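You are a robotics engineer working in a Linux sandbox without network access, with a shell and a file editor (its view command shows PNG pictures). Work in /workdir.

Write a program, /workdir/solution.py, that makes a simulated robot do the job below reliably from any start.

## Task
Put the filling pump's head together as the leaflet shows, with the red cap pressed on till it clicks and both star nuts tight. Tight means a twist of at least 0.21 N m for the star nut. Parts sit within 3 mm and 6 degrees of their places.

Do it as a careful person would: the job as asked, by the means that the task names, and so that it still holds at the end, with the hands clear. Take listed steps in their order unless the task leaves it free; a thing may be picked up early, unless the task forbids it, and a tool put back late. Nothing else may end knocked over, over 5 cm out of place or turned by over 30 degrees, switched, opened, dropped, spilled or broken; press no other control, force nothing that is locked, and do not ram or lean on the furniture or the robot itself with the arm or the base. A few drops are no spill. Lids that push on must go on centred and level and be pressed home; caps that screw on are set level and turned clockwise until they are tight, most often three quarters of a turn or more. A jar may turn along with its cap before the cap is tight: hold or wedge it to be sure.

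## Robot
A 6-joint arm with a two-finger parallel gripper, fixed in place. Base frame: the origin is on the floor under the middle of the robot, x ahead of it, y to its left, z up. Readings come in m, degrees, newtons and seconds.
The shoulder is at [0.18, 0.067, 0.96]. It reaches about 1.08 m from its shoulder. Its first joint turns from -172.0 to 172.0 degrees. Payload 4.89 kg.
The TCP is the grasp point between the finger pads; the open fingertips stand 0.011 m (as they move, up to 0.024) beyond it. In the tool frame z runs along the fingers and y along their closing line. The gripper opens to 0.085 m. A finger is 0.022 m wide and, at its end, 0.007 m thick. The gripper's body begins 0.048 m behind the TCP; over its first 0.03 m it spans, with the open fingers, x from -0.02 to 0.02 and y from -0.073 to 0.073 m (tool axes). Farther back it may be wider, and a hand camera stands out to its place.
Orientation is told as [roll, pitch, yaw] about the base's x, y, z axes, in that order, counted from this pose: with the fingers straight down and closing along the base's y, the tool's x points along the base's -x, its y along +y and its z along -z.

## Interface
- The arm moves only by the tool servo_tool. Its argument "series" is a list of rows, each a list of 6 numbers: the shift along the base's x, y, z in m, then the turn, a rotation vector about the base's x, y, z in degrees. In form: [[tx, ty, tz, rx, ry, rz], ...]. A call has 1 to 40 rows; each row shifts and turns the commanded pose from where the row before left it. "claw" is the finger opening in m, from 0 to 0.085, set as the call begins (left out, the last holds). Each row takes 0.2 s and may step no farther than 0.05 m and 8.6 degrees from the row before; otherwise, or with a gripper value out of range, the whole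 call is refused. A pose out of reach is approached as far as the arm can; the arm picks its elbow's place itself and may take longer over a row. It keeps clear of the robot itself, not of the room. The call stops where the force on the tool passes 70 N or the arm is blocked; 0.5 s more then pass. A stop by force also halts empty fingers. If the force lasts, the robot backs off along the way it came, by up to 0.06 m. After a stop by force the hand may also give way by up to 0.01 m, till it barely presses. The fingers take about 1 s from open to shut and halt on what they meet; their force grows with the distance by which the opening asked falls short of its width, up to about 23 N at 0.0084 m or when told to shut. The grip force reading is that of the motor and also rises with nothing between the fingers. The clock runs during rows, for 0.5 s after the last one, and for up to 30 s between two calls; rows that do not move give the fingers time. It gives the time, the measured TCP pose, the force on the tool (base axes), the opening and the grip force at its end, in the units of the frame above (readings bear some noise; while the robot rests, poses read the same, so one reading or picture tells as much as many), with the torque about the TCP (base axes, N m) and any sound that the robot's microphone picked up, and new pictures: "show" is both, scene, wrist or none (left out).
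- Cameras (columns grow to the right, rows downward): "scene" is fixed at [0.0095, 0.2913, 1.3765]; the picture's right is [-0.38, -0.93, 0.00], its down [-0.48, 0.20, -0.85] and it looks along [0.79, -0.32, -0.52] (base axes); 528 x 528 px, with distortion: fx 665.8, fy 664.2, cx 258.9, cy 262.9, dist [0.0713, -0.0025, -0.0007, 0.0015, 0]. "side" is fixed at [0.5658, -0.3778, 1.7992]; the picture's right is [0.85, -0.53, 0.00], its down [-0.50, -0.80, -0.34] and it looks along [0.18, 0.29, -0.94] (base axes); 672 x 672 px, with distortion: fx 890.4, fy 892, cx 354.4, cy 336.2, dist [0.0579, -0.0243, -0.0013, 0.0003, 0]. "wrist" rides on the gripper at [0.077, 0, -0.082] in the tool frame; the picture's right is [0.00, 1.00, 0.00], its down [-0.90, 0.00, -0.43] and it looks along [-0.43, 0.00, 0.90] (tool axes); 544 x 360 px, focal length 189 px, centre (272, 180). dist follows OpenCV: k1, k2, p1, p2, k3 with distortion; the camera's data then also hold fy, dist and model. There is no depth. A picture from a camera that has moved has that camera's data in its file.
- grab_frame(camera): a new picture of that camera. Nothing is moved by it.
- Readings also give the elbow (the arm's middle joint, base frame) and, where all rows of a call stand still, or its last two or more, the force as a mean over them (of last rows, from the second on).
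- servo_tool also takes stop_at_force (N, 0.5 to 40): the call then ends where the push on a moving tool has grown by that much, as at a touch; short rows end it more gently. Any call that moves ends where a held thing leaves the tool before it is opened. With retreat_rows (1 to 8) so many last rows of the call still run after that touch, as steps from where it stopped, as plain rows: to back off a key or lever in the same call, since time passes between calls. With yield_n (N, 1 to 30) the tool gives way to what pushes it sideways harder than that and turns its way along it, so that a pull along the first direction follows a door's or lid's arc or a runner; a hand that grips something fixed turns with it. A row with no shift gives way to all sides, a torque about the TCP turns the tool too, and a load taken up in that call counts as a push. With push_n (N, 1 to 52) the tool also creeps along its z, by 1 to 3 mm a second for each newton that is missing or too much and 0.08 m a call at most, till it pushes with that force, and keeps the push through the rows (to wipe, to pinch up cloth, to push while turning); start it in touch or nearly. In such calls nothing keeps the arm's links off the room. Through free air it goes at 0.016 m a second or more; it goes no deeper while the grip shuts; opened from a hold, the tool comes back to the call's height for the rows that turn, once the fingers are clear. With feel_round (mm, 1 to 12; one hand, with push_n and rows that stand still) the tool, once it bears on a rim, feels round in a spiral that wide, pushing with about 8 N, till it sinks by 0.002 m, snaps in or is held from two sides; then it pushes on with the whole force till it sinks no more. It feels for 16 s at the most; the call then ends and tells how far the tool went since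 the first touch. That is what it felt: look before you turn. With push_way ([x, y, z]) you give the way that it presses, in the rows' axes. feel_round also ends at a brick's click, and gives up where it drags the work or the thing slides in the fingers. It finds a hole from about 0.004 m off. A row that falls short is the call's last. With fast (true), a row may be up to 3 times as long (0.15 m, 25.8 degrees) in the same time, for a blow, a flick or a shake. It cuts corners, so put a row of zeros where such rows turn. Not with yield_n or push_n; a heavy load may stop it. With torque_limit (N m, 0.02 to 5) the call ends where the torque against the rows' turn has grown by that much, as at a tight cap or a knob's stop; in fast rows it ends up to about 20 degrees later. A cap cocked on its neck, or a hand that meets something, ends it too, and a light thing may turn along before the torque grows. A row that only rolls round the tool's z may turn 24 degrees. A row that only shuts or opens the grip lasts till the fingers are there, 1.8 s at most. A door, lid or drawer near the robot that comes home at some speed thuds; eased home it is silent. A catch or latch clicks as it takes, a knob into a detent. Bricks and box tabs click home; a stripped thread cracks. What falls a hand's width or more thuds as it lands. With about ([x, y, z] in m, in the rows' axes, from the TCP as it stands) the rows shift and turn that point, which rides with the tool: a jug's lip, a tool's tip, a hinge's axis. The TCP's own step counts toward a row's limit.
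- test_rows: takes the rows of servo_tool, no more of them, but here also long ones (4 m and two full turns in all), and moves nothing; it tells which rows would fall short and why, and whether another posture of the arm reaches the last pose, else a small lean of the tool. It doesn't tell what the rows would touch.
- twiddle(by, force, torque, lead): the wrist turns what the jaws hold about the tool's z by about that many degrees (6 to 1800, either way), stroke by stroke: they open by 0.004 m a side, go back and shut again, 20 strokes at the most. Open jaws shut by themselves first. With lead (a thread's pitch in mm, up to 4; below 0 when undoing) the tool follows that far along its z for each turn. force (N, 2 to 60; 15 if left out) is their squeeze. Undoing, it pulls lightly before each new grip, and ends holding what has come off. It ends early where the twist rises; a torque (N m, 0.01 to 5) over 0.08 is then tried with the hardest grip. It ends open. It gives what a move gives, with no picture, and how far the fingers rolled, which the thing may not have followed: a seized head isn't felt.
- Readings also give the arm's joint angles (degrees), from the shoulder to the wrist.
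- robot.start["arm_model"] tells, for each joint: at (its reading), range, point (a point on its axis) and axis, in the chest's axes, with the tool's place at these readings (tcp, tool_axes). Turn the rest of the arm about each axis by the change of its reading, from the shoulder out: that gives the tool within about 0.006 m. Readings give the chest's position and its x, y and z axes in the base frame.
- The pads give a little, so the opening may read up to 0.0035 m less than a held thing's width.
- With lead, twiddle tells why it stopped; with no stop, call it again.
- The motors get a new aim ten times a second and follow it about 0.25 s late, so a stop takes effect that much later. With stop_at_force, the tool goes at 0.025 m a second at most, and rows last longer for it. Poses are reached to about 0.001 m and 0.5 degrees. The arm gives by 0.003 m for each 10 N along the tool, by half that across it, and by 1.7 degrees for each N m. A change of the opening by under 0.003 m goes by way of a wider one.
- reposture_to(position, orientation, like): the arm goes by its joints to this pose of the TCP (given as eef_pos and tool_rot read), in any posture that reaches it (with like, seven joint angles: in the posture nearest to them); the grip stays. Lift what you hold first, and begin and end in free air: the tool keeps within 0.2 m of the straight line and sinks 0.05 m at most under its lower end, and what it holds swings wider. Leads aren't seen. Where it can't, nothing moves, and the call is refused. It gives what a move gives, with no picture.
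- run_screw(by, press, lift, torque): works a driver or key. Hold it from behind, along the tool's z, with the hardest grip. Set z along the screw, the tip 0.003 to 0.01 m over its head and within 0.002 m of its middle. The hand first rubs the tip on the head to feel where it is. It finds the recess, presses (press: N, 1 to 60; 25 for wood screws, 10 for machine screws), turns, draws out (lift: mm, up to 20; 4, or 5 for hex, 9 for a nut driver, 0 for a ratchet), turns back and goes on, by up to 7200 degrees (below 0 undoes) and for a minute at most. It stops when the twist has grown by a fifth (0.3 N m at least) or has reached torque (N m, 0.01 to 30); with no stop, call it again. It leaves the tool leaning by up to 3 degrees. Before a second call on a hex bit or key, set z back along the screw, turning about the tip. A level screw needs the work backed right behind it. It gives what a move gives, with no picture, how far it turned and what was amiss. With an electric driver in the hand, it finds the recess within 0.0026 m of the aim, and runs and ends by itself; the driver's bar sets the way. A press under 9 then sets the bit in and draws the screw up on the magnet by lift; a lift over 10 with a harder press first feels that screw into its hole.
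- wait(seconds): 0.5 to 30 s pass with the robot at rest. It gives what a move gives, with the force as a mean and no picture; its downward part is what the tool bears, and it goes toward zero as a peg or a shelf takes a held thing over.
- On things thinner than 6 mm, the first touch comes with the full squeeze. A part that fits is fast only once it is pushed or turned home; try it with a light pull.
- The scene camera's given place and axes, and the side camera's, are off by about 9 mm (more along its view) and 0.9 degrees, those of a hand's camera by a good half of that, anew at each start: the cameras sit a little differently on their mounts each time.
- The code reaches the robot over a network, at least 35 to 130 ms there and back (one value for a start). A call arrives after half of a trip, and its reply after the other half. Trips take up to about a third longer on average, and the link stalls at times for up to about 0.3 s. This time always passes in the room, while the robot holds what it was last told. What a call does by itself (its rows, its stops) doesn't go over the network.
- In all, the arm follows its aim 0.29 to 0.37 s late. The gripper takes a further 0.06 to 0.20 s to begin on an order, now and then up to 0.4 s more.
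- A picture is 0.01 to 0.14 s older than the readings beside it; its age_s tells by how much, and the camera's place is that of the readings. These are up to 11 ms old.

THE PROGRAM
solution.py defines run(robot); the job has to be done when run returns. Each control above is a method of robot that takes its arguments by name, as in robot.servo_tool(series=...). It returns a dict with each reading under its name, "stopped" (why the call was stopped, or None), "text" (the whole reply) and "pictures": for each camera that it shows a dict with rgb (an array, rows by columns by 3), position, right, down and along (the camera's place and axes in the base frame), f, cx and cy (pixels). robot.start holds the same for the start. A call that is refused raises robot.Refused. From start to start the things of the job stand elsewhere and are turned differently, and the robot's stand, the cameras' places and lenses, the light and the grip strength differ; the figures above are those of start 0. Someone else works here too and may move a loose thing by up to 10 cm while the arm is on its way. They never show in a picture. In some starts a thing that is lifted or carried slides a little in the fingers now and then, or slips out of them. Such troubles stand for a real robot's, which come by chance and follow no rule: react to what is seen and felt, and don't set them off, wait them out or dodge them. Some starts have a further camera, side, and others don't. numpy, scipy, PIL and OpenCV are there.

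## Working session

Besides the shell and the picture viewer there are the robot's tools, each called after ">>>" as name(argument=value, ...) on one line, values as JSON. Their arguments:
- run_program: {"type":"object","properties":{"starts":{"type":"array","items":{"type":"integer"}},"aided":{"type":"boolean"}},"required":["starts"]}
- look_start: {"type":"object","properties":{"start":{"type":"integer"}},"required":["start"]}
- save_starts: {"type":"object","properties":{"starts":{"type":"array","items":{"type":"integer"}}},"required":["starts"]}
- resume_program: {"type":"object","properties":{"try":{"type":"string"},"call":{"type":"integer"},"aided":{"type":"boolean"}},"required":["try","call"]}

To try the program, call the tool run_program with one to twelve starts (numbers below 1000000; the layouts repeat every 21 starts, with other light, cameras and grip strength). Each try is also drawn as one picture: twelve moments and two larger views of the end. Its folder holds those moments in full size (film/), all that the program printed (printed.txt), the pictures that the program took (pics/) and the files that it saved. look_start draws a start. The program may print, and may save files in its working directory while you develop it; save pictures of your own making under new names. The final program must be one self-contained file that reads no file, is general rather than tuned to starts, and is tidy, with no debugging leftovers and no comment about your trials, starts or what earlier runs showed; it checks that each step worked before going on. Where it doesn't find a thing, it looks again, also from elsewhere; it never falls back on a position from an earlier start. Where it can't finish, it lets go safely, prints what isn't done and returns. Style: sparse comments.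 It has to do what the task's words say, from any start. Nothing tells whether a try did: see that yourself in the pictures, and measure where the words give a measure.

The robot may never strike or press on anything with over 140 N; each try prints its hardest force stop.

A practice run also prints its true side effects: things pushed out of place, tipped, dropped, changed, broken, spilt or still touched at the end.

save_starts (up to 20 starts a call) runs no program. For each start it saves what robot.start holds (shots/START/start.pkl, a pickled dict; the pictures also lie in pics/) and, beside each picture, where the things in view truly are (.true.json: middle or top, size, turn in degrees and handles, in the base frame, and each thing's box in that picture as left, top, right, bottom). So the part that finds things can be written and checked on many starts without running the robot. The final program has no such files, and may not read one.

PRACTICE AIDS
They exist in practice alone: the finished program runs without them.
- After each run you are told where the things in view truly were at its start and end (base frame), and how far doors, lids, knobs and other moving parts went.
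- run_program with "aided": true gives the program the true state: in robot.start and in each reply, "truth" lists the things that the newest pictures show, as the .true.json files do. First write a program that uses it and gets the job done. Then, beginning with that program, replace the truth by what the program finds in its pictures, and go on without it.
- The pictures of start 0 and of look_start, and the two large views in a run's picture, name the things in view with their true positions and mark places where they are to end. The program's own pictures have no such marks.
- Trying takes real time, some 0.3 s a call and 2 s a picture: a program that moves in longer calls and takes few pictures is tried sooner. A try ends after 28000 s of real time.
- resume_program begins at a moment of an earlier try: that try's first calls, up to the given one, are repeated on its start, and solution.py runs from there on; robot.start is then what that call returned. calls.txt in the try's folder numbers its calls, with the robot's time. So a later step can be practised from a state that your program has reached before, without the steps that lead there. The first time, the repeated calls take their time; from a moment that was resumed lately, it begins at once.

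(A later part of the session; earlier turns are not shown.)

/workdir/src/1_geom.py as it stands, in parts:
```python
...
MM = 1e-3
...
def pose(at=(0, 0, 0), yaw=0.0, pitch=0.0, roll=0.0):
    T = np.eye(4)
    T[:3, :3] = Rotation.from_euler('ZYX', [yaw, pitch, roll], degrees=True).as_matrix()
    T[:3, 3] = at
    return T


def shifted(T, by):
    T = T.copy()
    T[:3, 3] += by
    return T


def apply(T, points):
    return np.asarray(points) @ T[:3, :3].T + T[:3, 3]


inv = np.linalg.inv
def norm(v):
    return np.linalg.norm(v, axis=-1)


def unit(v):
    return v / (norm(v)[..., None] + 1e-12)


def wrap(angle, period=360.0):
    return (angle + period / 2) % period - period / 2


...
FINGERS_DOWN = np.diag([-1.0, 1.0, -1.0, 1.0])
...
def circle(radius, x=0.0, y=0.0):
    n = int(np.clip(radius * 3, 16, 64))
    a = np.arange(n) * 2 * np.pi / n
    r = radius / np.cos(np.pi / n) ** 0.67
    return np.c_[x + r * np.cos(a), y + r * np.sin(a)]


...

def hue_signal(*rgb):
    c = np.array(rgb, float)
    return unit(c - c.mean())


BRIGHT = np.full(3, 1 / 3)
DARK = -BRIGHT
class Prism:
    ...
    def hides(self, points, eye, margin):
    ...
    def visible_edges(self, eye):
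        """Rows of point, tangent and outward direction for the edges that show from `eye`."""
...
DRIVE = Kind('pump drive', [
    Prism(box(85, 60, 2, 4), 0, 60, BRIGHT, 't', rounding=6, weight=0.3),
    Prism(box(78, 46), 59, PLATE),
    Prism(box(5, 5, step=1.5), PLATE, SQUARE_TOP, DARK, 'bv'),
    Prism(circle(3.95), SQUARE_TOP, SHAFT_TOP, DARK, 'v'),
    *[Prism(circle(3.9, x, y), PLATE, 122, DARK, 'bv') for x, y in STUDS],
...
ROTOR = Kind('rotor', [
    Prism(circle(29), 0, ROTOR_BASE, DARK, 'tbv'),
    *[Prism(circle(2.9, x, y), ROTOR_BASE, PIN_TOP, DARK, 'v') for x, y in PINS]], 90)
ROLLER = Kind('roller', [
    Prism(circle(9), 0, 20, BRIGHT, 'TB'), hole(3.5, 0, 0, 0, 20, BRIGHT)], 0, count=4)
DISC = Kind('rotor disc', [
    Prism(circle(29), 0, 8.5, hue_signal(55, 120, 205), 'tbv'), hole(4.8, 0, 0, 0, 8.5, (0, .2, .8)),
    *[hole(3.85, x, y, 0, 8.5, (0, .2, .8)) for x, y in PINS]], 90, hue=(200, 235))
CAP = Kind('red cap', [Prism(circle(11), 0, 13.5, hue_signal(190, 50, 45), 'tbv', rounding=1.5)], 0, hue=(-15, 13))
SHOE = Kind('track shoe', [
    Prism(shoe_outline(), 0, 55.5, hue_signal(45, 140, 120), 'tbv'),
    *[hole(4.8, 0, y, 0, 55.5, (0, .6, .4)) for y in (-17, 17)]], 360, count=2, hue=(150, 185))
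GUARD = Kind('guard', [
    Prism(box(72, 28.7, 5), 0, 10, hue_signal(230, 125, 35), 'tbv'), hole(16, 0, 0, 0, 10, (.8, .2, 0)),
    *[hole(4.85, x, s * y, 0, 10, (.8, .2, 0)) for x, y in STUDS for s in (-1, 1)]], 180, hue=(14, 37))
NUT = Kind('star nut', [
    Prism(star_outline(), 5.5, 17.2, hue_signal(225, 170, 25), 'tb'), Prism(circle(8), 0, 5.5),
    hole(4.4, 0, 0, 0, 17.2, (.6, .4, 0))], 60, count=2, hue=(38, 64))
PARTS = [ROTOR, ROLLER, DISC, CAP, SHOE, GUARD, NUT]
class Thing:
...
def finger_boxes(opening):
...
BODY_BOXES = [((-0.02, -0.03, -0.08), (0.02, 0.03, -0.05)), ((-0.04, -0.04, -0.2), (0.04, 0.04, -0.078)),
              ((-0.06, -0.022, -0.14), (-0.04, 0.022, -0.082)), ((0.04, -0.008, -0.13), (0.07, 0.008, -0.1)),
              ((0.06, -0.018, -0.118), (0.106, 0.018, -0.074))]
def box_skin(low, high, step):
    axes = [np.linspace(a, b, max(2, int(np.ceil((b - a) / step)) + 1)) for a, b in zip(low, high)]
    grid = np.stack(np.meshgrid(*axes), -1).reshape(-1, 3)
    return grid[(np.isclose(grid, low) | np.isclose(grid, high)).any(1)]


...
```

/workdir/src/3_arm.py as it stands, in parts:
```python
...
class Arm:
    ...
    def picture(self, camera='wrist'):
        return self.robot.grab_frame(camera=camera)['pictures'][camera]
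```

View /workdir/v.png

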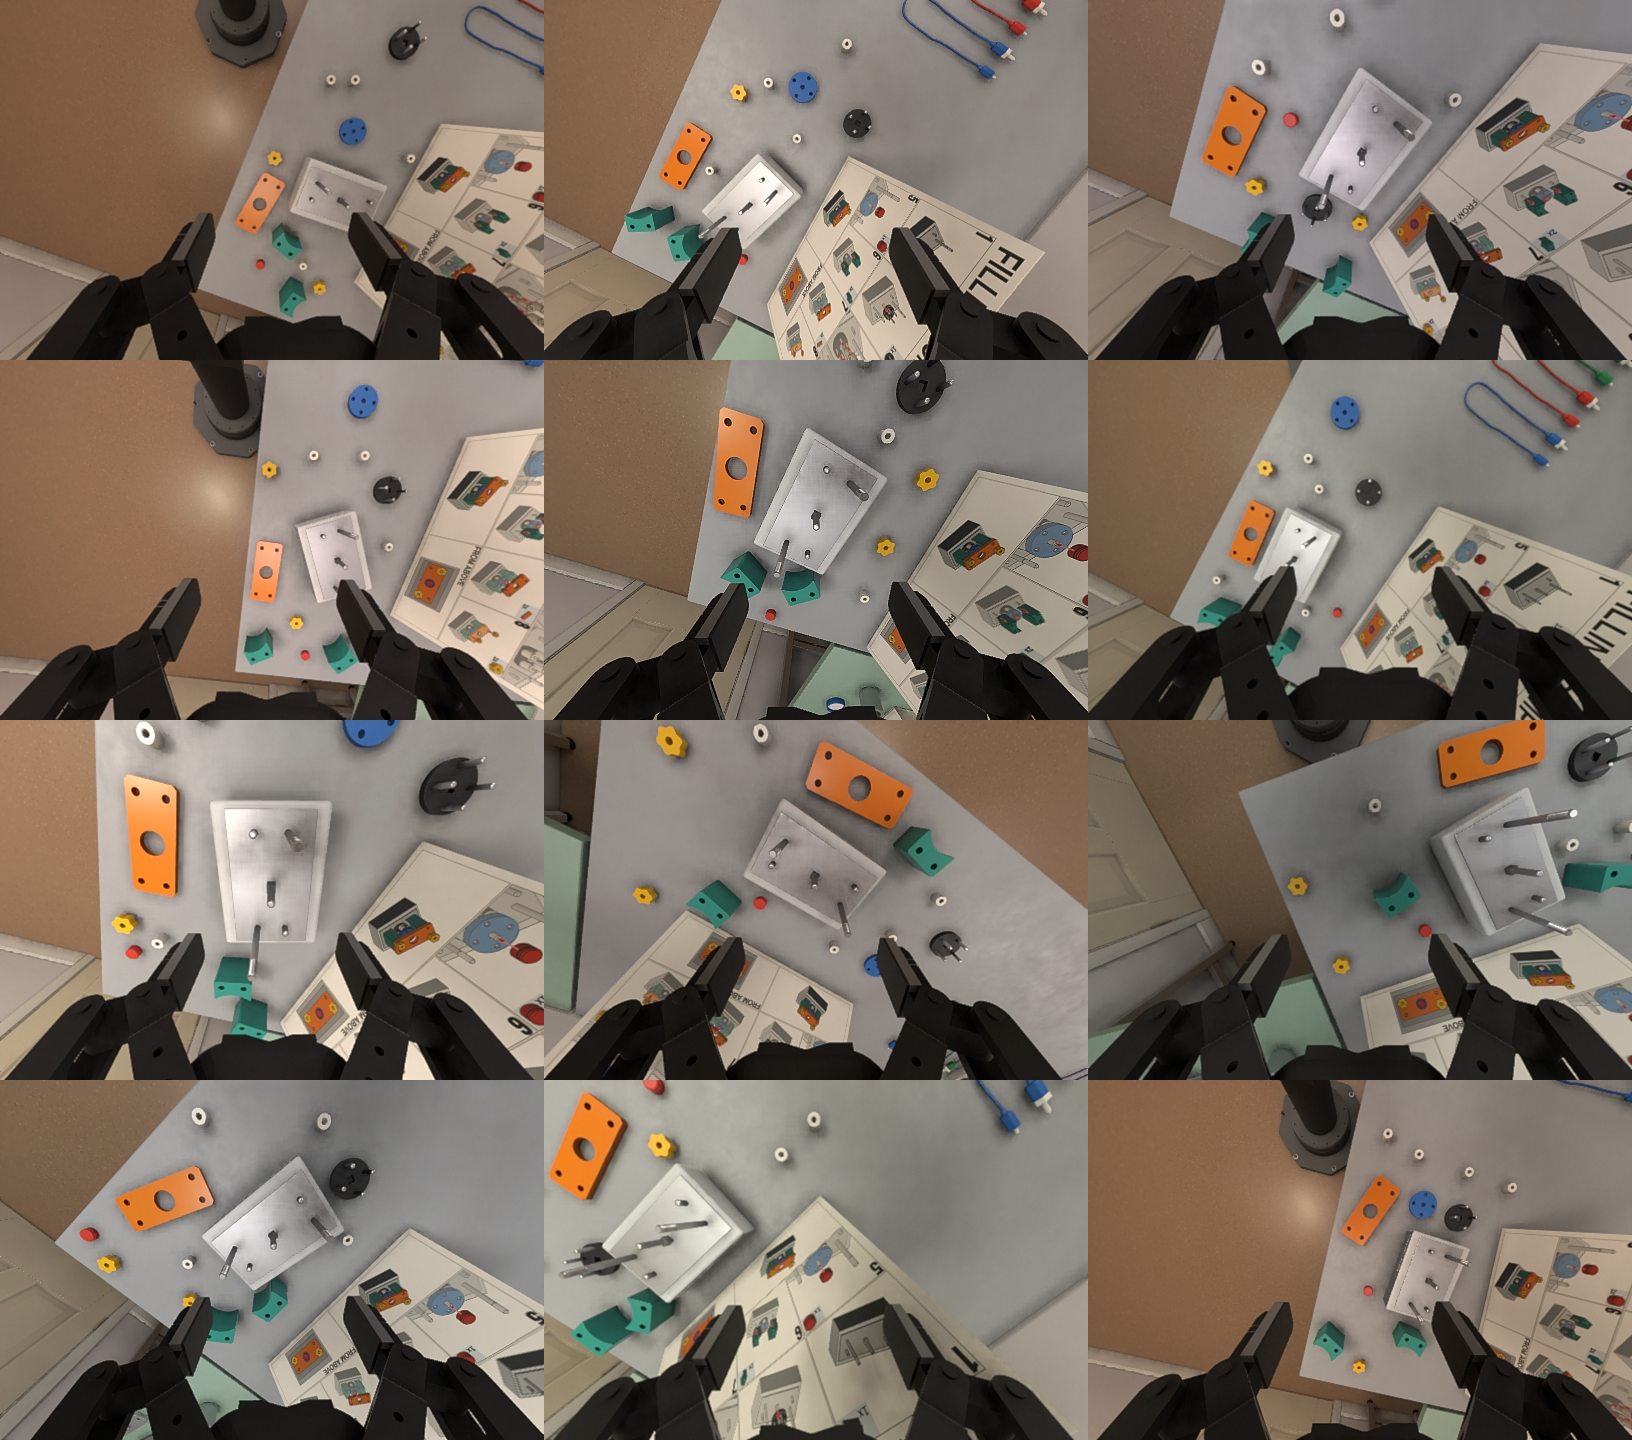

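```bash
cd /workdir/src; cat > 2_vision.py <<'E'


# ---------------------------------------------------------------- pictures

def rigid(twist):
    T = np.eye(4)
    T[:3, :3] = Rotation.from_rotvec(twist[3:6]).as_matrix()
    T[:3, 3] = twist[:3]
    return T


class Lens:
    """How the hand camera differs from its data: shift, turn, focal length and centre."""
    SPREAD = np.r_[[4 * MM] * 3, [0.008] * 3, 0.3, 0.5, 0.5]

    def __init__(self):
        self.error = np.zeros(9)
        self.mount = np.eye(4)

    def adjust(self, step):
        self.error = self.error + step
        self.mount = rigid(self.error)


class View:
    def __init__(self, picture, lens=None, tool=None, opening=0.085):
        self.lens, self.tool, self.opening = lens or Lens(), tool, opening
        self.rgb = np.ascontiguousarray(picture['rgb'], np.uint8)
        self.size = np.array(self.rgb.shape[1::-1])
        self.given = pose(picture['position'])
        self.given[:3, :3] = Rotation.from_matrix(np.c_[picture['right'], picture['down'], picture['along']]).as_matrix()
        self.given_f, self.given_centre = picture['f'], np.array([picture['cx'], picture['cy']]) - 0.5
        self.mask_fingers()

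    @property
    def T(self):
        return self.given @ self.lens.mount

    @property
    def eye(self):
        return self.T[:3, 3]

    @property
    def f(self):
        return self.given_f + self.lens.error[6]

    @property
    def centre(self):
        return self.given_centre + self.lens.error[7:9]

    def local(self, points):
        T = self.T
        return (np.asarray(points) - T[:3, 3]) @ T[:3, :3]

    def project(self, points):
        q = self.local(points)
        return self.centre + self.f * q[..., :2] / np.maximum(q[..., 2:], 1e-3)

    def on_level(self, pixels, z):
        flat = (np.asarray(pixels, float) - self.centre) / self.f
        ray = np.concatenate([flat, np.ones_like(flat[..., :1])], -1) @ self.T[:3, :3].T
        return self.eye + ray * (z - self.eye[2]) / np.minimum(ray[..., 2:], -1e-3)

    def mask_fingers(self):
        self.blocked = np.ones(self.rgb.shape[:2], np.uint8)
        self.blocked[3:-3, 3:-3] = 0
        if self.tool is not None:
            for low, high in finger_boxes(self.opening) + BODY_BOXES[:1]:
                corners = self.project(apply(self.tool, box_skin(low, high, 1.0)))
                hull = cv2.convexHull(np.clip(corners, -5000, 5000).round().astype(np.int32))
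                cv2.fillConvexPoly(self.blocked, hull, 1)
            self.blocked = cv2.dilate(self.blocked, np.ones((3, 3), np.uint8))

    def shows(self, points):
        i = np.clip(self.project(points), 0, self.size - 1).round().astype(int)
        return self.blocked[i[..., 1], i[..., 0]] == 0

    def sample(self, pixels, image=None):
        pixels = np.clip(pixels, -10, 2000).astype(np.float32)
        image = self.rgb.astype(np.float32) / 255 if image is None else image
        return cv2.remap(image, pixels[..., 0], pixels[..., 1], cv2.INTER_CUBIC, borderMode=cv2.BORDER_REPLICATE)

    def hue_mask(self, kind):
        hsv = cv2.cvtColor(self.rgb, cv2.COLOR_RGB2HSV_FULL).astype(float)
        low, high = kind.hue
        fits = abs(wrap(hsv[..., 0] * 360 / 256 - (low + high) / 2)) <= (high - low) / 2
        return (fits & (hsv[..., 1] > (135 if low < 38 else 100)) & (hsv[..., 2] > 45)).astype(np.uint8)


class Sight:
    """A thing's edges as one view should show them."""

    def __init__(self, view, thing, others=()):
        self.view, self.thing = view, thing
        eye = apply(inv(thing.T), view.eye)
        rows, signal, weight = [], [], []
        for prism in thing.kind.prisms:
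            found = prism.visible_edges(eye)
            for solid in thing.kind.solids:
                if solid is not prism:
                    found = found[~solid.hides(found[:, :3], eye, 0.0)]
            rows.append(found)
            signal.append(np.tile(prism.signal, (len(found), 1)))
            weight.append(np.full(len(found), prism.weight))
        rows = np.vstack(rows)
        points = apply(thing.T, rows[:, :3])
        seen = view.shows(points)
        ray = view.eye - thing.middle
        for other in others:
            t = np.clip((other.middle - thing.middle) @ ray / (ray @ ray), 0, 1)
            if other is not thing and norm(thing.middle + t * ray - other.middle) < other.kind.radius + thing.kind.radius:
                back = inv(other.T)
                for solid in other.kind.solids:
                    seen &= ~solid.hides(apply(back, points), apply(back, view.eye), 0.3 * MM)
        self.share = seen.mean() if len(seen) else 0.0
        self.points, self.signal, self.weight = rows[seen, :3], np.vstack(signal)[seen], np.concatenate(weight)[seen]
        self.pixels = view.project(points[seen])
        along, out = (view.project(apply(thing.T, self.points + 1e-4 * rows[seen, i:i + 3])) - self.pixels for i in (3, 6))
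        self.normals = unit(np.c_[along[:, 1], -along[:, 0]])
        self.normals *= np.where((self.normals * out).sum(1) < 0, -1, 1)[:, None]
        self.found, self.strength = self.pixels, np.zeros(len(self.pixels))

    def measure(self, reach):
        """Finds each edge within `reach` pixels along its normal."""
        if len(self.pixels):
            steps = np.arange(-round(reach * 4) - 3, round(reach * 4) + 4) / 4
            profile = self.view.sample(self.pixels[:, None] + self.normals[:, None] * steps[:, None])
            fall = ((profile[:, :-6] - profile[:, 6:]) * self.signal[:, None]).sum(2)
            fall /= profile.mean((1, 2))[:, None] + 0.15
            steps, rows = steps[3:-3], np.arange(len(fall))
            best = (fall * np.exp(-0.5 * (steps / reach) ** 2)).argmax(1)
            for _ in range(2):
                best = np.clip(best, 1, len(steps) - 2)
                a, b, c = (fall[rows, best + i] for i in (-1, 0, 1))
                peak, best = best, best + np.where(b >= np.maximum(a, c), 0, np.where(c > a, 1, -1))
            offset = steps[peak] + 0.25 * np.clip((a - c) / (2 * (a - 2 * b + c) - 1e-9), -1, 1)
            self.found = self.pixels + self.normals * offset[:, None]
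            self.strength = np.clip((b - 0.015) / 0.09, 0, 1) * (best == peak)
        return self

    def residuals(self):
        return ((self.view.project(apply(self.thing.T, self.points)) - self.found) * self.normals).sum(1)

    def jacobians(self):
        """Residuals against a shift and turn of the thing (base axes), and against the lens error."""
        points = apply(self.thing.T, self.points)
        q = self.view.local(points)
        radial = (self.normals * q[:, :2]).sum(1) / q[:, 2]
        g = np.c_[self.normals, -radial] * (self.view.f / q[:, 2:])
        world = g @ self.view.T[:3, :3].T
        return np.c_[world, np.cross(points - self.thing.T[:3, 3], world)], np.c_[-g, np.cross(g, q), radial, self.normals]

    def trust(self, residuals, scale):
        return self.weight * self.strength / (1 + (residuals / scale) ** 2)

    def support(self):
        return (self.weight * self.strength * np.exp(-(self.residuals() / 0.8) ** 2)).sum()

    def best_shift(self, reach):
        """The pixel shift at which the edges match best, and how well they do."""
        if len(self.pixels) < 8:
            return 0.0, np.zeros(2)
        keep = slice(None, None, 1 + len(self.pixels) // 160)
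        low = np.floor(self.pixels.min(0)).astype(int) - reach - 3
        width, height = np.ceil(self.pixels.max(0)).astype(int) + reach + 4 - low
        patch = cv2.getRectSubPix(self.view.rgb, (int(width), int(height)),
                                  (low[0] + (width - 1) / 2, low[1] + (height - 1) / 2)).astype(np.float32) / 255
        patch = cv2.GaussianBlur(patch, (0, 0), 0.7)
        level = cv2.blur(patch.mean(2), (5, 5))[..., None] + 0.15
        down, right = (g / level for g in np.gradient(patch, axis=(0, 1)))
        total = np.zeros((2 * reach + 1, 2 * reach + 1))
        for (x, y), n, signal, weight in zip((self.pixels[keep] - low).round().astype(int), self.normals[keep],
                                             self.signal[keep], self.weight[keep]):
            window = np.s_[y - reach:y + reach + 1, x - reach:x + reach + 1]
            total += weight * np.clip(-(right[window] * n[0] + down[window] * n[1]) @ signal / 0.08, -0.3, 1)
        y, x = np.unravel_index(total.argmax(), total.shape)
        return total.max() / self.weight[keep].sum(), np.array([x, y]) - reach


# ---------------------------------------------------------------- fitting

LEVEL = np.r_[20 * MM, 20 * MM, 0.02 * MM, 1e-4, 1e-4, 1.0]
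EDGE_NOISE = 0.6


def nudge(thing, step):
    thing.T = shifted(thing.T, step[:3])
    thing.T[:3, :3] = Rotation.from_rotvec(step[3:6]).as_matrix() @ thing.T[:3, :3]


def rate(views, thing, others=()):
    sights = [s.measure(1.5) for s in (Sight(v, thing, others) for v in views) if s.share > 0.25]
    return sum(s.support() for s in sights) / max(sum(s.weight.sum() for s in sights), 10)


def fit(views, thing, others=(), spread=LEVEL, axes=np.eye(3), reaches=(3, 2, 1.5)):
    """Moves the thing onto its edges. `spread` is how far it may shift along and turn about `axes`."""
    frame = np.kron(np.eye(2), axes)
    prior = frame @ np.diag(np.asarray(spread) ** -2.0) @ frame.T
    moved = np.zeros(6)
    for reach in reaches:
        sights = [Sight(v, thing, others).measure(reach) for v in views]
        for _ in range(4):
            H, b = prior.copy(), prior @ moved
            for s in sights:
                r, J = s.residuals(), s.jacobians()[0]
                w = s.trust(r, 0.25 * reach) / EDGE_NOISE ** 2
                H += J.T @ (J * w[:, None])
                b += J.T @ (w * r)
            step = -np.linalg.solve(H, b)
            nudge(thing, step)
            moved += step
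    thing.score = rate(views, thing, others)
    return thing


def turned(T, kind, angle):
    """The pose turned about the vertical through the thing's middle."""
    middle = apply(T, kind.middle)
    return pose(middle, angle) @ pose(-middle) @ T


def search(view, kind, T, others=(), radius=8 * MM, angles=None):
    """The best match of a thing near a pose, shifted level and turned about the vertical."""
    if angles is None:
        count = int(np.ceil(kind.symmetry / min(12, 0.25 / kind.radius)))
        angles = np.arange(count) * kind.symmetry / count if count else [0.0]
    middle = apply(T, kind.middle)
    reach = int(np.clip(radius * view.f / norm(view.eye - middle), 3, 30))
    trials = []
    for angle in angles:
        thing = Thing(kind, turned(T, kind, angle))
        score, shift = Sight(view, thing, others).best_shift(reach)
        thing.T = shifted(thing.T, view.on_level(view.project(middle) + shift, middle[2]) - middle)
        trials.append((score, thing))
    trials.sort(key=lambda trial: -trial[0])
    return max((fit([view], thing, others) for _, thing in trials[:2]), key=lambda thing: thing.score)


def calibrate(views, things, lens):
    """Adjusts the lens, the things' places and the bench's height together; returns the rise of the bench."""
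    rise = 0.0
    for reach in (0, 3, 2, 1.5, 1.5):
        sights = []
        for view in views:
            for i, thing in enumerate(things):
                if norm(view.eye - thing.middle) > 0.36 or Sight(view, thing, things).share < 0.5:
                    continue
                others = [t for t in things if t is not thing]
                seen = thing if reach else search(view, thing.kind, thing.T, others, 14 * MM, [0.0])
                sight = Sight(view, seen, others).measure(reach or 2)
                sight.thing = thing
                if reach or seen.score > 0.4:
                    sights.append((i, sight))
        for scale in ([0.25 * reach] * 3 if reach else [8, 4, 2, 1, 0.5]):
            size = 10 + 3 * len(things)
            H = np.diag(np.r_[Lens.SPREAD, 0.02, [0.02, 0.02, 0.5] * len(things)] ** -2.0)
            b = H @ np.r_[lens.error, np.zeros(size - 9)]
            for i, sight in sights:
                r, (own, camera) = sight.residuals(), sight.jacobians()
                J, w = np.c_[camera, own[:, [2, 0, 1, 5]]], sight.trust(r, scale) / EDGE_NOISE ** 2
                index = np.r_[0:10, 10 + 3 * i:13 + 3 * i]
                H[np.ix_(index, index)] += J.T @ (J * w[:, None])
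                b[index] += J.T @ (w * r)
            step = -np.linalg.solve(H, b)
            lens.adjust(step[:9])
            rise += step[9]
            for thing, (x, y, turn) in zip(things, step[10:].reshape(-1, 3)):
                nudge(thing, np.array([x, y, step[9], 0, 0, turn]))
        for view in views:
            view.mask_fingers()
    return rise
E
cd ../dev; cat > lib.py <<'E'
import pickle,glob,sys,time,json,os
exec(''.join(open(f).read() for f in sorted(glob.glob('/workdir/src/[1-9]*.py'))))
NAMES={'pump drive':DRIVE,'pump rotor':ROTOR,'pump roller':ROLLER,'rotor disc':DISC,'retaining cap':CAP,'track shoe':SHOE,'rotor guard':GUARD,'star nut':NUT}
STARTS=(0,1,3,5,7,10,11,14,17,18,19,20)
def toolT(e):
    r,p,y=e['tool_rot']; return pose(e['eef_pos'],y,p,r)@FINGERS_DOWN
def truth_things(T):
    out=[]
    for t in T:
        if t['name'] in NAMES:
            P=pose([*t['centre'][:2],.74],t['yaw'])
            if t['name']=='track shoe': P=P@pose((.0075,0,0))
            out.append(Thing(NAMES[t['name']],P))
    return out
def load(s):
    o,T=pickle.load(open(f'/workdir/runs/006_start{s}/out.pkl','rb')); lens=Lens()
    V=[View(p,lens,toolT(e),e['grip_width']) for _,p,e in o]
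    for v,(t,_,e) in zip(V,o): v.tag=t; v.truth=e.get('truth')
    return V,T,lens
def draw(v,things,box=None,Z=2,mask=True):
    x,y,w,h=box or (0,0,*v.size); im=v.rgb.copy()
    im=cv2.resize(im[y:y+h,x:x+w],None,fx=Z,fy=Z,interpolation=cv2.INTER_CUBIC)
    if mask:
        m=cv2.resize(v.blocked[y:y+h,x:x+w],None,fx=Z,fy=Z,interpolation=cv2.INTER_NEAREST); im[cv2.morphologyEx(m,cv2.MORPH_GRADIENT,np.ones((2,2)))>0]=(0,255,255)
    for t in things:
        s=Sight(v,t,things).measure(1.5); ok=s.strength*np.exp(-(s.residuals()/.8)**2)>.4
        for a,o in zip(s.pixels,ok): cv2.circle(im,tuple(int(i) for i in ((a-[x,y]+.5)*Z-.5).round()),1,(255,0,255) if o else (0,255,0),-1)
    return im
def save(rows,name='/workdir/v.png'):
    R=[np.hstack(r) for r in rows]; W=max(r.shape[1] for r in R)
    cv2.imwrite(name,np.vstack([np.pad(r,((0,0),(0,W-r.shape[1]),(0,0))) for r in R])[:,:,::-1])
np.set_printoptions(suppress=True,linewidth=200,precision=2)
E
cat > c1.py <<'E'
from lib import *
res={}
for s in STARTS:
    V,T,lens=load(s); th=truth_things(T); t0=time.time(); T0=[t.T.copy() for t in th]
    cal=[v for v in V if v.tag=='cal']
    rise=calibrate(cal,th,lens)
    for v in V: v.mask_fingers()
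    d=np.array([(t.T-a)[:2,3] for t,a in zip(th,T0)])*1000
    print(s,'%.1fs'%(time.time()-t0),lens.error[:3]*1000,np.degrees(lens.error[3:6]),lens.error[6:],'rise %.2f'%(rise*1000),'d',np.median(d,0),' '.join('%.2f'%rate(cal,t,th) for t in th))
    res[s]=(lens.error,[(t.kind.name,t.T) for t in th])
    if s==14: save([[draw(V[4],th),draw(V[-1],th)]])
pickle.dump(res,open('cal.pkl','wb'))
E
python3 c1.py
```

```text
0 3.5s [-6.66  1.93 -2.5 ] [0.23 0.33 0.2 ] [-0.25  0.05 -0.26] rise -0.86 d [0.   0.48] 0.84 0.36 0.92 0.91 0.92 0.91 0.77 0.57 0.41 0.73 0.62 0.81 0.79
1 3.3s [ 1.8  -3.36  9.25] [ 0.27 -0.6   0.17] [-0.07 -0.08  0.21] rise -0.36 d [-1.4  -0.34] 0.89 0.63 0.94 0.90 0.55 0.93 0.88 0.63 0.49 0.78 0.70 0.80 0.85
3 3.3s [-0.7   1.61 -4.29] [ 0.42  0.23 -0.03] [-0.31  0.04  0.05] rise -0.45 d [-0.94 -0.01] 0.84 0.62 0.92 0.55 0.94 0.92 0.74 0.39 0.38 0.67 0.69 0.84 0.83
5 3.0s [ 0.59 -1.14 -0.33] [ 0.26  0.29 -0.59] [-0.58 -0.24 -0.31] rise -0.07 d [0.06 0.59] 0.86 0.57 0.96 0.92 0.93 0.93 0.29 0.44 0.55 0.70 0.54 0.81 0.83
7 3.4s [-1.06 -1.59  3.19] [ 0.35 -0.11  0.58] [-0.14 -0.1   0.32] rise -0.23 d [-0.16 -0.28] 0.89 0.64 0.89 0.76 0.91 0.93 0.45 0.73 0.65 0.77 0.51 0.87 0.88
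10 3.2s [-2.93  5.63 -1.46] [-0.07  0.02 -0.18] [-0.11 -0.13 -0.02] rise -0.73 d [0.   0.69] 0.82 0.56 0.91 0.92 0.90 0.92 0.21 0.46 0.54 0.76 0.65 0.75 0.82
11 2.6s [ 0.9   0.83 -4.67] [-0.22  0.15  0.27] [ 0.02 -0.14 -0.09] rise -0.61 d [0.27 0.83] 0.84 0.55 0.93 0.41 0.88 0.92 0.78 0.71 0.54 0.67 0.62 0.76 0.79
14 2.7s [ 2.87 -0.73 -4.74] [ 0.4   0.08 -0.26] [ 0.11  0.02 -0.39] rise -0.09 d [-1.52 -0.21] 0.85 0.35 0.91 0.89 0.92 0.91 0.76 0.48 0.70 0.80 0.71 0.84 0.58
17 3.1s [1.21 2.9  1.03] [ 0.53 -0.3   0.35] [-0.27  0.03  0.21] rise -0.36 d [-0.76 -0.03] 0.84 0.64 0.93 0.91 0.75 0.92 0.73 0.45 0.45 0.74 0.70 0.34 0.56
18 3.5s [-4.18 -0.82 -4.1 ] [0.08 0.3  0.5 ] [-0.46  0.2  -0.15] rise -0.57 d [0.21 0.56] 0.86 0.60 0.94 0.94 0.91 0.93 0.63 0.56 0.67 0.79 0.64 0.81 0.84
19 2.8s [ 1.81 -3.26  1.23] [ 0.41 -0.29  0.45] [-0.44 -0.18  0.09] rise -0.38 d [0.   0.78] 0.83 0.56 0.35 0.91 0.86 0.39 0.24 0.52 0.39 0.64 0.66 0.77 0.68
20 3.2s [-1.45 -1.63  2.74] [ 0.24 -0.1   0.15] [-0.55 -0.35  0.27] rise -0.57 d [ 0.   -0.41] 0.82 0.61 0.89 0.93 0.92 0.94 0.83 0.70 0.70 0.67 0.69 0.82 0.45
```

View /workdir/v.png

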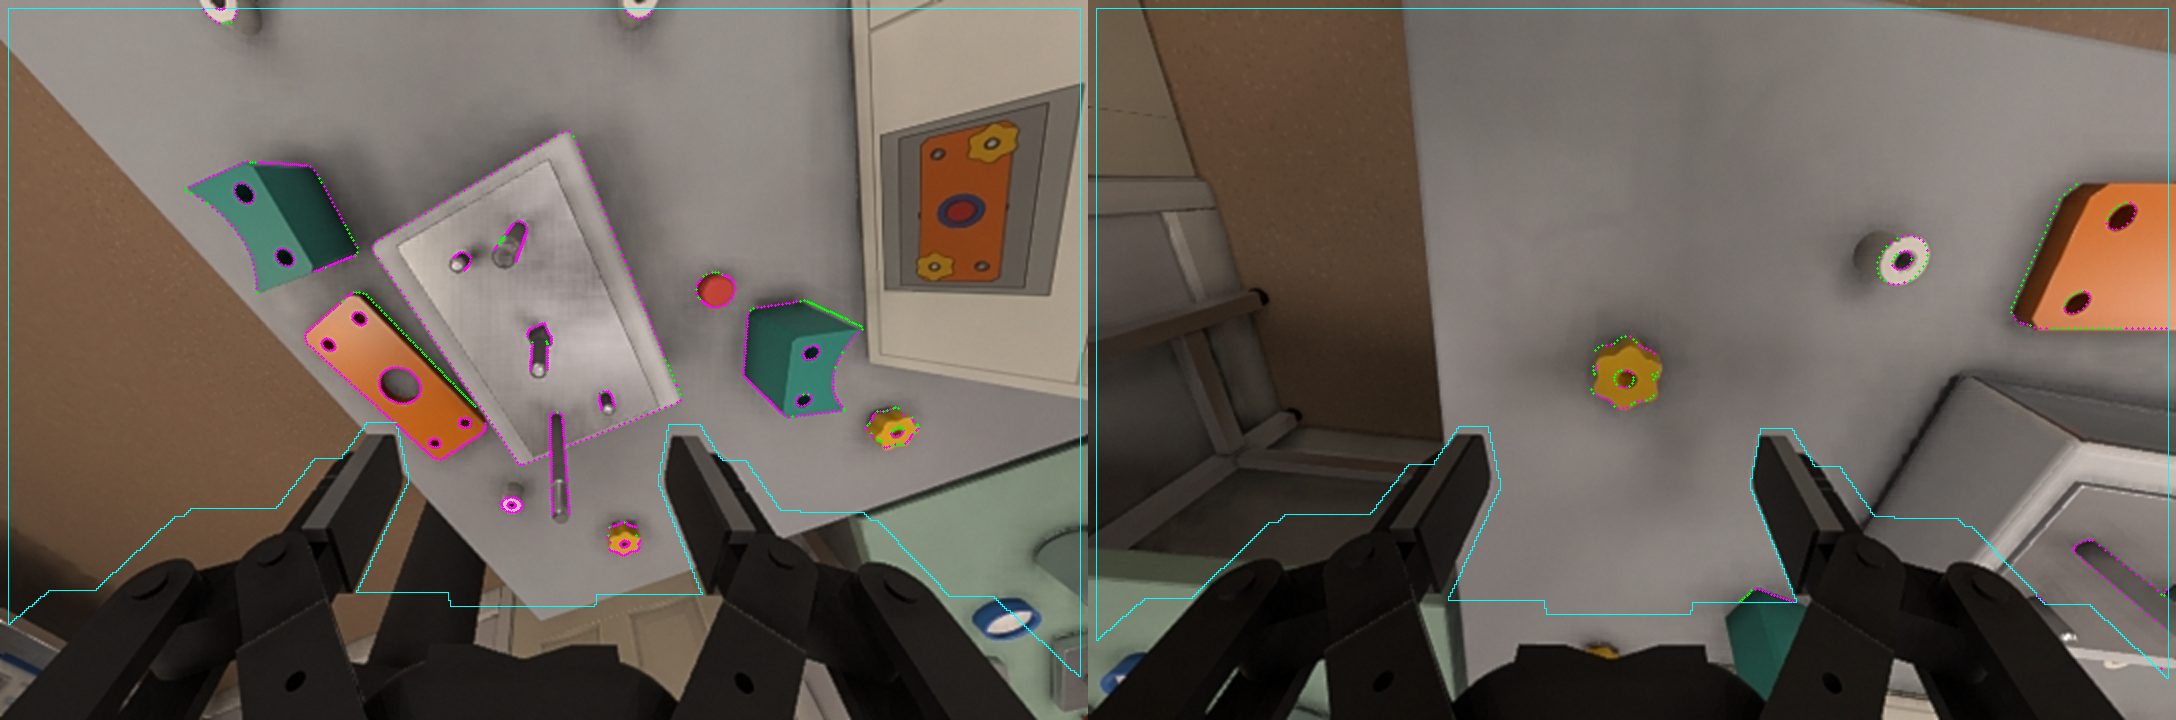

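```bash
cd /workdir/src; python3 - <<'E'
import re
s=open('1_geom.py').read()
s=s.replace('''def hue_signal(*rgb):
    c = np.array(rgb, float)
    return unit(c - c.mean())


''','')
s=s.replace("hue_signal(55, 120, 205)","(-1, 0, .3)").replace("hue_signal(190, 50, 45)","(.3, -.5, -.5)").replace("hue_signal(45, 140, 120)","(-1, .3, 0)").replace("hue_signal(230, 125, 35)","(.3, 0, -1)").replace("hue_signal(225, 170, 25)","(.3, 0, -1)")
open('1_geom.py','w').write(s)
E
cd ../dev; cat >> c1.py <<'E'
    
E
python3 - <<'E'
s=open('c1.py').read()
s=s.replace("    res[s]=","""    pv=[]
    for v in cal:
        S=[Sight(v,t,th).measure(1.5) for t in th if norm(t.middle-v.eye)<.33]
        J=np.vstack([x.jacobians()[1][:,:6] for x in S]); r=np.concatenate([x.residuals() for x in S]); w=np.concatenate([x.trust(x.residuals(),.5) for x in S])
        st=-np.linalg.solve(J.T@(J*w[:,None]),J.T@(w*r)); X=th[0].middle+[0,0,.02]
        pv.append(np.r_[(apply(v.T@rigid(st)@inv(v.T),X)-X)*1000,np.degrees(v.T[:3,:3]@st[3:])])
    print('     per-view rms',np.sqrt((np.array(pv)**2).mean(0)),'max',abs(np.array(pv)).max(0))
    res[s]=""")
open('c1.py','w').write(s)
E
python3 c1.py
```

```text
0 3.5s [-6.57  2.01 -2.26] [0.14 0.36 0.18] [-0.54  0.22  0.1 ] rise -0.59 d [0.   0.63] 0.85 0.39 0.92 0.93 0.92 0.92 0.85 0.69 0.42 0.80 0.80 0.67 0.54
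     per-view rms [0.12 0.09 0.19 0.05 0.06 0.01] max [0.23 0.17 0.34 0.08 0.11 0.02]
1 3.5s [ 1.81 -3.52  9.37] [ 0.26 -0.58  0.17] [-0.08 -0.03  0.07] rise -0.31 d [-1.36 -0.41] 0.89 0.62 0.94 0.90 0.54 0.94 0.91 0.74 0.54 0.84 0.92 0.49 0.70
     per-view rms [0.07 0.08 0.15 0.03 0.04 0.02] max [0.12 0.15 0.28 0.05 0.09 0.03]
3 2.8s [-0.72  1.58 -4.29] [ 0.44  0.22 -0.03] [-0.3  -0.01 -0.07] rise -0.51 d [-0.87 -0.01] 0.84 0.62 0.92 0.53 0.94 0.92 0.84 0.48 0.43 0.83 0.93 0.59 0.59
     per-view rms [0.06 0.07 0.23 0.04 0.04 0.02] max [0.1  0.12 0.5  0.05 0.07 0.04]
5 2.5s [ 0.61 -1.13 -0.15] [ 0.25  0.26 -0.61] [-0.66 -0.35 -0.2 ] rise -0.16 d [0.07 0.6 ] 0.86 0.57 0.96 0.93 0.93 0.93 0.32 0.57 0.51 0.82 0.64 0.63 0.58
     per-view rms [0.07 0.13 0.2  0.08 0.06 0.01] max [0.1  0.27 0.43 0.21 0.14 0.01]
7 3.3s [-1.01 -1.72  3.42] [ 0.31 -0.1   0.57] [-0.23 -0.03  0.37] rise -0.17 d [-0.3  -0.18] 0.89 0.64 0.89 0.81 0.91 0.93 0.54 0.85 0.71 0.80 0.68 0.65 0.71
     per-view rms [0.07 0.07 0.17 0.02 0.02 0.02] max [0.13 0.13 0.34 0.03 0.04 0.03]
10 3.5s [-2.78  5.59 -1.25] [-0.13  0.03 -0.16] [-0.11  0.06  0.2 ] rise -0.83 d [-0.16  0.71] 0.82 0.56 0.92 0.93 0.91 0.91 0.24 0.52 0.67 0.79 0.82 0.60 0.66
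     per-view rms [0.08 0.1  0.2  0.07 0.08 0.02] max [0.16 0.15 0.35 0.14 0.21 0.03]
11 2.7s [ 0.87  0.96 -4.47] [-0.18  0.16  0.23] [-0.14 -0.16 -0.07] rise -0.80 d [0.44 0.83] 0.84 0.56 0.92 0.43 0.87 0.91 0.86 0.80 0.63 0.78 0.69 0.54 0.60
     per-view rms [0.09 0.09 0.37 0.07 0.06 0.04] max [0.17 0.18 0.52 0.14 0.09 0.06]
14 3.0s [ 2.84 -0.65 -4.33] [ 0.4   0.07 -0.25] [-0.26 -0.03 -0.35] rise -0.04 d [-1.51 -0.21] 0.86 0.35 0.91 0.88 0.92 0.90 0.85 0.64 0.80 0.73 0.88 0.58 0.51
     per-view rms [0.12 0.07 0.16 0.03 0.05 0.02] max [0.22 0.13 0.28 0.05 0.09 0.03]
17 3.0s [1.25 2.71 1.56] [ 0.6  -0.3   0.35] [-0.68  0.09 -0.2 ] rise -0.29 d [-0.7  -0.02] 0.84 0.64 0.93 0.92 0.78 0.92 0.81 0.51 0.49 0.78 0.89 0.46 0.58
     per-view rms [0.08 0.1  0.15 0.05 0.04 0.01] max [0.17 0.19 0.24 0.09 0.08 0.03]
18 3.4s [-4.19 -0.9  -3.97] [0.09 0.32 0.49] [-0.48  0.24 -0.2 ] rise -0.70 d [0.2  0.34] 0.86 0.60 0.94 0.93 0.90 0.93 0.68 0.61 0.77 0.83 0.79 0.52 0.63
     per-view rms [0.08 0.05 0.13 0.03 0.03 0.01] max [0.12 0.09 0.32 0.05 0.06 0.02]
19 2.5s [ 1.82 -3.32  1.29] [ 0.4  -0.28  0.44] [-0.51 -0.14  0.05] rise -0.33 d [0.   0.68] 0.83 0.56 0.35 0.92 0.86 0.38 0.26 0.65 0.42 0.75 0.82 0.61 0.52
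     per-view rms [0.07 0.09 0.21 0.05 0.06 0.03] max [0.1  0.16 0.34 0.09 0.12 0.06]
20 3.1s [-1.36 -1.62  2.83] [ 0.25 -0.07  0.15] [-0.66 -0.15  0.23] rise -0.60 d [ 0.01 -0.58] 0.82 0.62 0.89 0.94 0.91 0.95 0.88 0.80 0.81 0.82 0.92 0.62 0.59
     per-view rms [0.15 0.09 0.14 0.05 0.04 0.01] max [0.36 0.21 0.28 0.08 0.06 0.04]
```

```bash
cd /workdir/dev; cat > c2.py <<'E'
from lib import *
import scipy.sparse as sp
from scipy.sparse.linalg import spsolve
res=pickle.load(open('cal.pkl','rb')); K={k.name:k for k in [DRIVE]+PARTS}
idx={}; I=lambda key:idx.setdefault(key,len(idx))
rows=[];cols=[];vals=[];R=[];W=[];n=0;keys=[]
for s in STARTS:
    V,T,lens=load(s); lens.adjust(res[s][0]); th=[Thing(K[a],b) for a,b in res[s][1]]
    for v in V: v.mask_fingers()
    V=[v for v in V if v.tag!='high']
    for ti,t in enumerate(th):
        vs=[v for v in V if norm(v.eye-t.middle)<.3 and Sight(v,t,th).share>.5]
        if not vs: continue
        fit(vs,t,th)
        if t.score<.5: continue
        for v in vs:
            x=Sight(v,t,th).measure(2); r=x.residuals(); J,C=x.jacobians(); w=x.weight*x.strength
            if x.support()/x.weight.sum()<.35: continue
            P=x.points; best=np.full(len(P),1e9); pi=np.zeros(len(P),int); nn=np.zeros((len(P),3))
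            for j,p in enumerate(t.kind.prisms):
                if not p.edges: continue
                d=norm(P[:,None,:2]-p.mid); m=d.argmin(1); dd=d.min(1)+np.maximum(0,np.maximum(p.z0-P[:,2],P[:,2]-p.z1))*10
                u=dd<best; best[u]=dd[u]; pi[u]=j; nn[u,:2]=p.normal[m[u]]
            nw=nn@t.T[:3,:3].T; jr=(J[:,:3]*nw).sum(1)
            for i in range(len(P)):
                p=t.kind.prisms[pi[i]]; g=(t.kind.name,round(p.radius*1000,1),round(p.z0*1000),round(p.z1*1000))
                e=[(I((s,'c',a)),C[i,a]) for a in range(9)]+[(I((s,ti,a)),J[i,a]) for a in(0,1,5)]+[(I(('g',g,'r')),jr[i])]
                typ='v'
                if abs(P[i,2]-p.z1)<=p.rounding+1e-6: e.append((I(('g',g,'z1')),J[i,2])); typ='t'
                elif abs(P[i,2]-p.z0)<=p.rounding+1e-6: e.append((I(('g',g,'z0')),J[i,2])); typ='b'
                if p.centre.any() and not p.solid or t.kind in(ROTOR,DRIVE) and norm(p.centre)>.001: e.append((I(('g',g,'c')),J[i,:3]@t.T[:3,:2]@unit(p.centre)))
                for a,b in e: rows.append(n);cols.append(a);vals.append(b)
                n+=1; keys.append((g,typ))
            R.append(r);W.append(w)
J=sp.csr_matrix((vals,(rows,cols))); R=np.concatenate(R); W=np.concatenate(W)
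lam=np.array([(1/.002**2 if k[2]!='z0' or k[1][2]>0 else 1/.002**2) if k[0]=='g' else Lens.SPREAD[k[2]]**-2 if k[1]=='c' else 100 for k in idx])
for k,i in idx.items():
    if k[0]=='g' and k[1][0]=='roller' and k[2]=='z1' and k[1][1]>8: lam[i]=1e14
dx=np.zeros(len(idx))
for _ in range(6):
    r=R+J@dx; w=W/(1+(r/.4)**2)/.36; dx=-spsolve((J.T@sp.diags(w)@J+sp.diags(lam)).tocsc(),J.T@(w*R))
r=R+J@dx; G={}
for k,i in idx.items():
    if k[0]=='g': G.setdefault(k[1],{})[k[2]]=round(dx[i]*1000,2)
st={}
for kk,a,w in zip(keys,r,W): st.setdefault(kk,[]).append((a,w))
for g,v in G.items(): print(g,{a:float(b) for a,b in v.items()},{t:(len(st[g,t]),round(float(np.median(abs(np.array(st[g,t])[:,0]))),2),round(float(np.mean(np.array(st[g,t])[:,1])),2)) for t in 'tbv' if (g,t) in st})
print('lens',np.mean([[res[s][0][a]+dx[idx[s,'c',a]] for a in (6,7,8)] for s in STARTS],0),'tz',np.array([dx[idx[s,'c',2]]*1000 for s in STARTS]))
E
sed -i 's/    res\[s\]=(lens.error/    for t in th: t.T[2,3]=.74\n    lens.adjust(np.r_[-rise*(cal[0].T[:3,:3].T@UP),np.zeros(6)])\n    res[s]=(lens.error/' c1.py; python3 c1.py >/dev/null; python3 c2.py
cat > c3.py <<'E'
from lib import *
res=pickle.load(open('cal.pkl','rb'))
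out=[]
for s,i in ((1,1),(1,0),(10,1)):
    V,T,lens=load(s); lens.adjust(res[s][0]); lf=[t for v in V for t in v.truth if 'leaf' in t['name']][0]
    L=pose([*lf['centre'][:2],.74],lf['yaw']); v=V[i]; im=cv2.resize(v.rgb,None,fx=2,fy=2)
    for y0,y1,c in ((-.0965,.0965,(255,0,0)),(-.0965,0,(0,0,255))):
        P=apply(L,[(-.21,y0,0),(.21,y0,0),(.21,y1,.265),(-.21,y1,.265)]); cv2.polylines(im,[(v.project(P)*2).astype(np.int32)],True,c,1)
    out.append(im[:,300:])
save([out[:2]])
E
python3 c3.py
```

```text
('pump drive', np.float64(102.9), 0, 60) {'r': -0.31, 'z1': 0.35} {'t': (11870, 0.2, 0.3)}
('pump drive', np.float64(7.1), 62, 73) {'r': -0.19, 'z0': -0.01} {'b': (1211, 0.13, 1.0), 'v': (960, 0.16, 1.0)}
('pump drive', np.float64(4.0), 73, 110) {'r': 0.02} {'v': (3456, 0.26, 0.92)}
('pump drive', np.float64(4.0), 62, 122) {'r': -0.1, 'z0': 0.44, 'c': 0.05} {'b': (1363, 0.14, 1.0), 'v': (11505, 0.14, 0.97)}
('pump drive', np.float64(4.0), 122, 142) {'r': -0.01, 'c': 0.07} {'v': (3727, 0.24, 0.25)}
('pump drive', np.float64(4.0), 62, 78) {'r': -0.0, 'z0': 0.83, 'c': 0.07} {'b': (1346, 0.15, 1.0), 'v': (3031, 0.18, 0.96)}
('rotor', np.float64(29.0), 0, 10) {'r': -0.18, 'z1': 0.31, 'z0': 0.82} {'t': (965, 0.13, 0.99), 'b': (833, 0.13, 0.99), 'v': (268, 0.16, 1.0)}
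('rotor', np.float64(2.9), 10, 38) {'r': -0.06, 'c': -0.14} {'v': (3583, 0.49, 0.66)}
('roller', np.float64(9.1), 0, 20) {'r': -0.08, 'z1': -0.0} {'t': (2867, 0.15, 1.0)}
('roller', np.float64(3.5), 0, 20) {'r': -0.01, 'z1': -0.37} {'t': (1727, 0.2, 0.99)}
('rotor disc', np.float64(29.0), 0, 8) {'r': -0.09, 'z1': 0.3, 'z0': 0.86} {'t': (840, 0.14, 0.98), 'b': (590, 0.14, 0.99), 'v': (192, 0.24, 0.97)}
('rotor disc', np.float64(4.9), 0, 8) {'r': -0.17, 'z1': 0.57} {'t': (370, 0.12, 1.0)}
('rotor disc', np.float64(3.9), 0, 8) {'r': -0.17, 'z1': 0.56, 'c': 0.0} {'t': (1496, 0.14, 0.99)}
('track shoe', np.float64(35.4), 0, 56) {'r': -0.33, 'z1': 0.6, 'z0': 0.2} {'t': (1357, 0.17, 0.94), 'b': (1336, 0.22, 0.91), 'v': (2764, 0.68, 0.64)}
('track shoe', np.float64(4.9), 0, 56) {'r': -0.25, 'z1': 0.59, 'c': -0.01} {'t': (1154, 0.16, 0.98)}
('guard', np.float64(75.8), 0, 10) {'r': 0.16, 'z1': -0.6, 'z0': 1.03} {'t': (2761, 0.26, 0.95), 'b': (1601, 0.22, 0.99), 'v': (265, 0.25, 0.98)}
('guard', np.float64(16.0), 0, 10) {'r': -0.17, 'z1': 0.06} {'t': (1585, 0.16, 1.0)}
('guard', np.float64(4.9), 0, 10) {'r': -0.25, 'z1': 0.15, 'c': -0.01} {'t': (1848, 0.18, 0.99)}
('star nut', np.float64(15.8), 6, 17) {'r': -0.16, 'z1': -0.66, 'z0': 0.05} {'t': (1198, 0.35, 0.93), 'b': (1043, 0.53, 0.89)}
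('star nut', np.float64(4.5), 0, 17) {'r': -0.11, 'z1': -0.08} {'t': (798, 0.14, 0.99)}
('red cap', np.float64(11.1), 0, 14) {'r': -0.18, 'z1': -0.21, 'z0': -0.05} {'t': (483, 0.14, 1.0), 'b': (425, 0.12, 1.0), 'v': (345, 0.17, 0.98)}
lens [-0.18 -0.04  0.16] tz [ 0.71 -0.1   0.8   0.01  0.    0.29  0.3  -0.09 -0.29  0.22  0.07  0.61]
```

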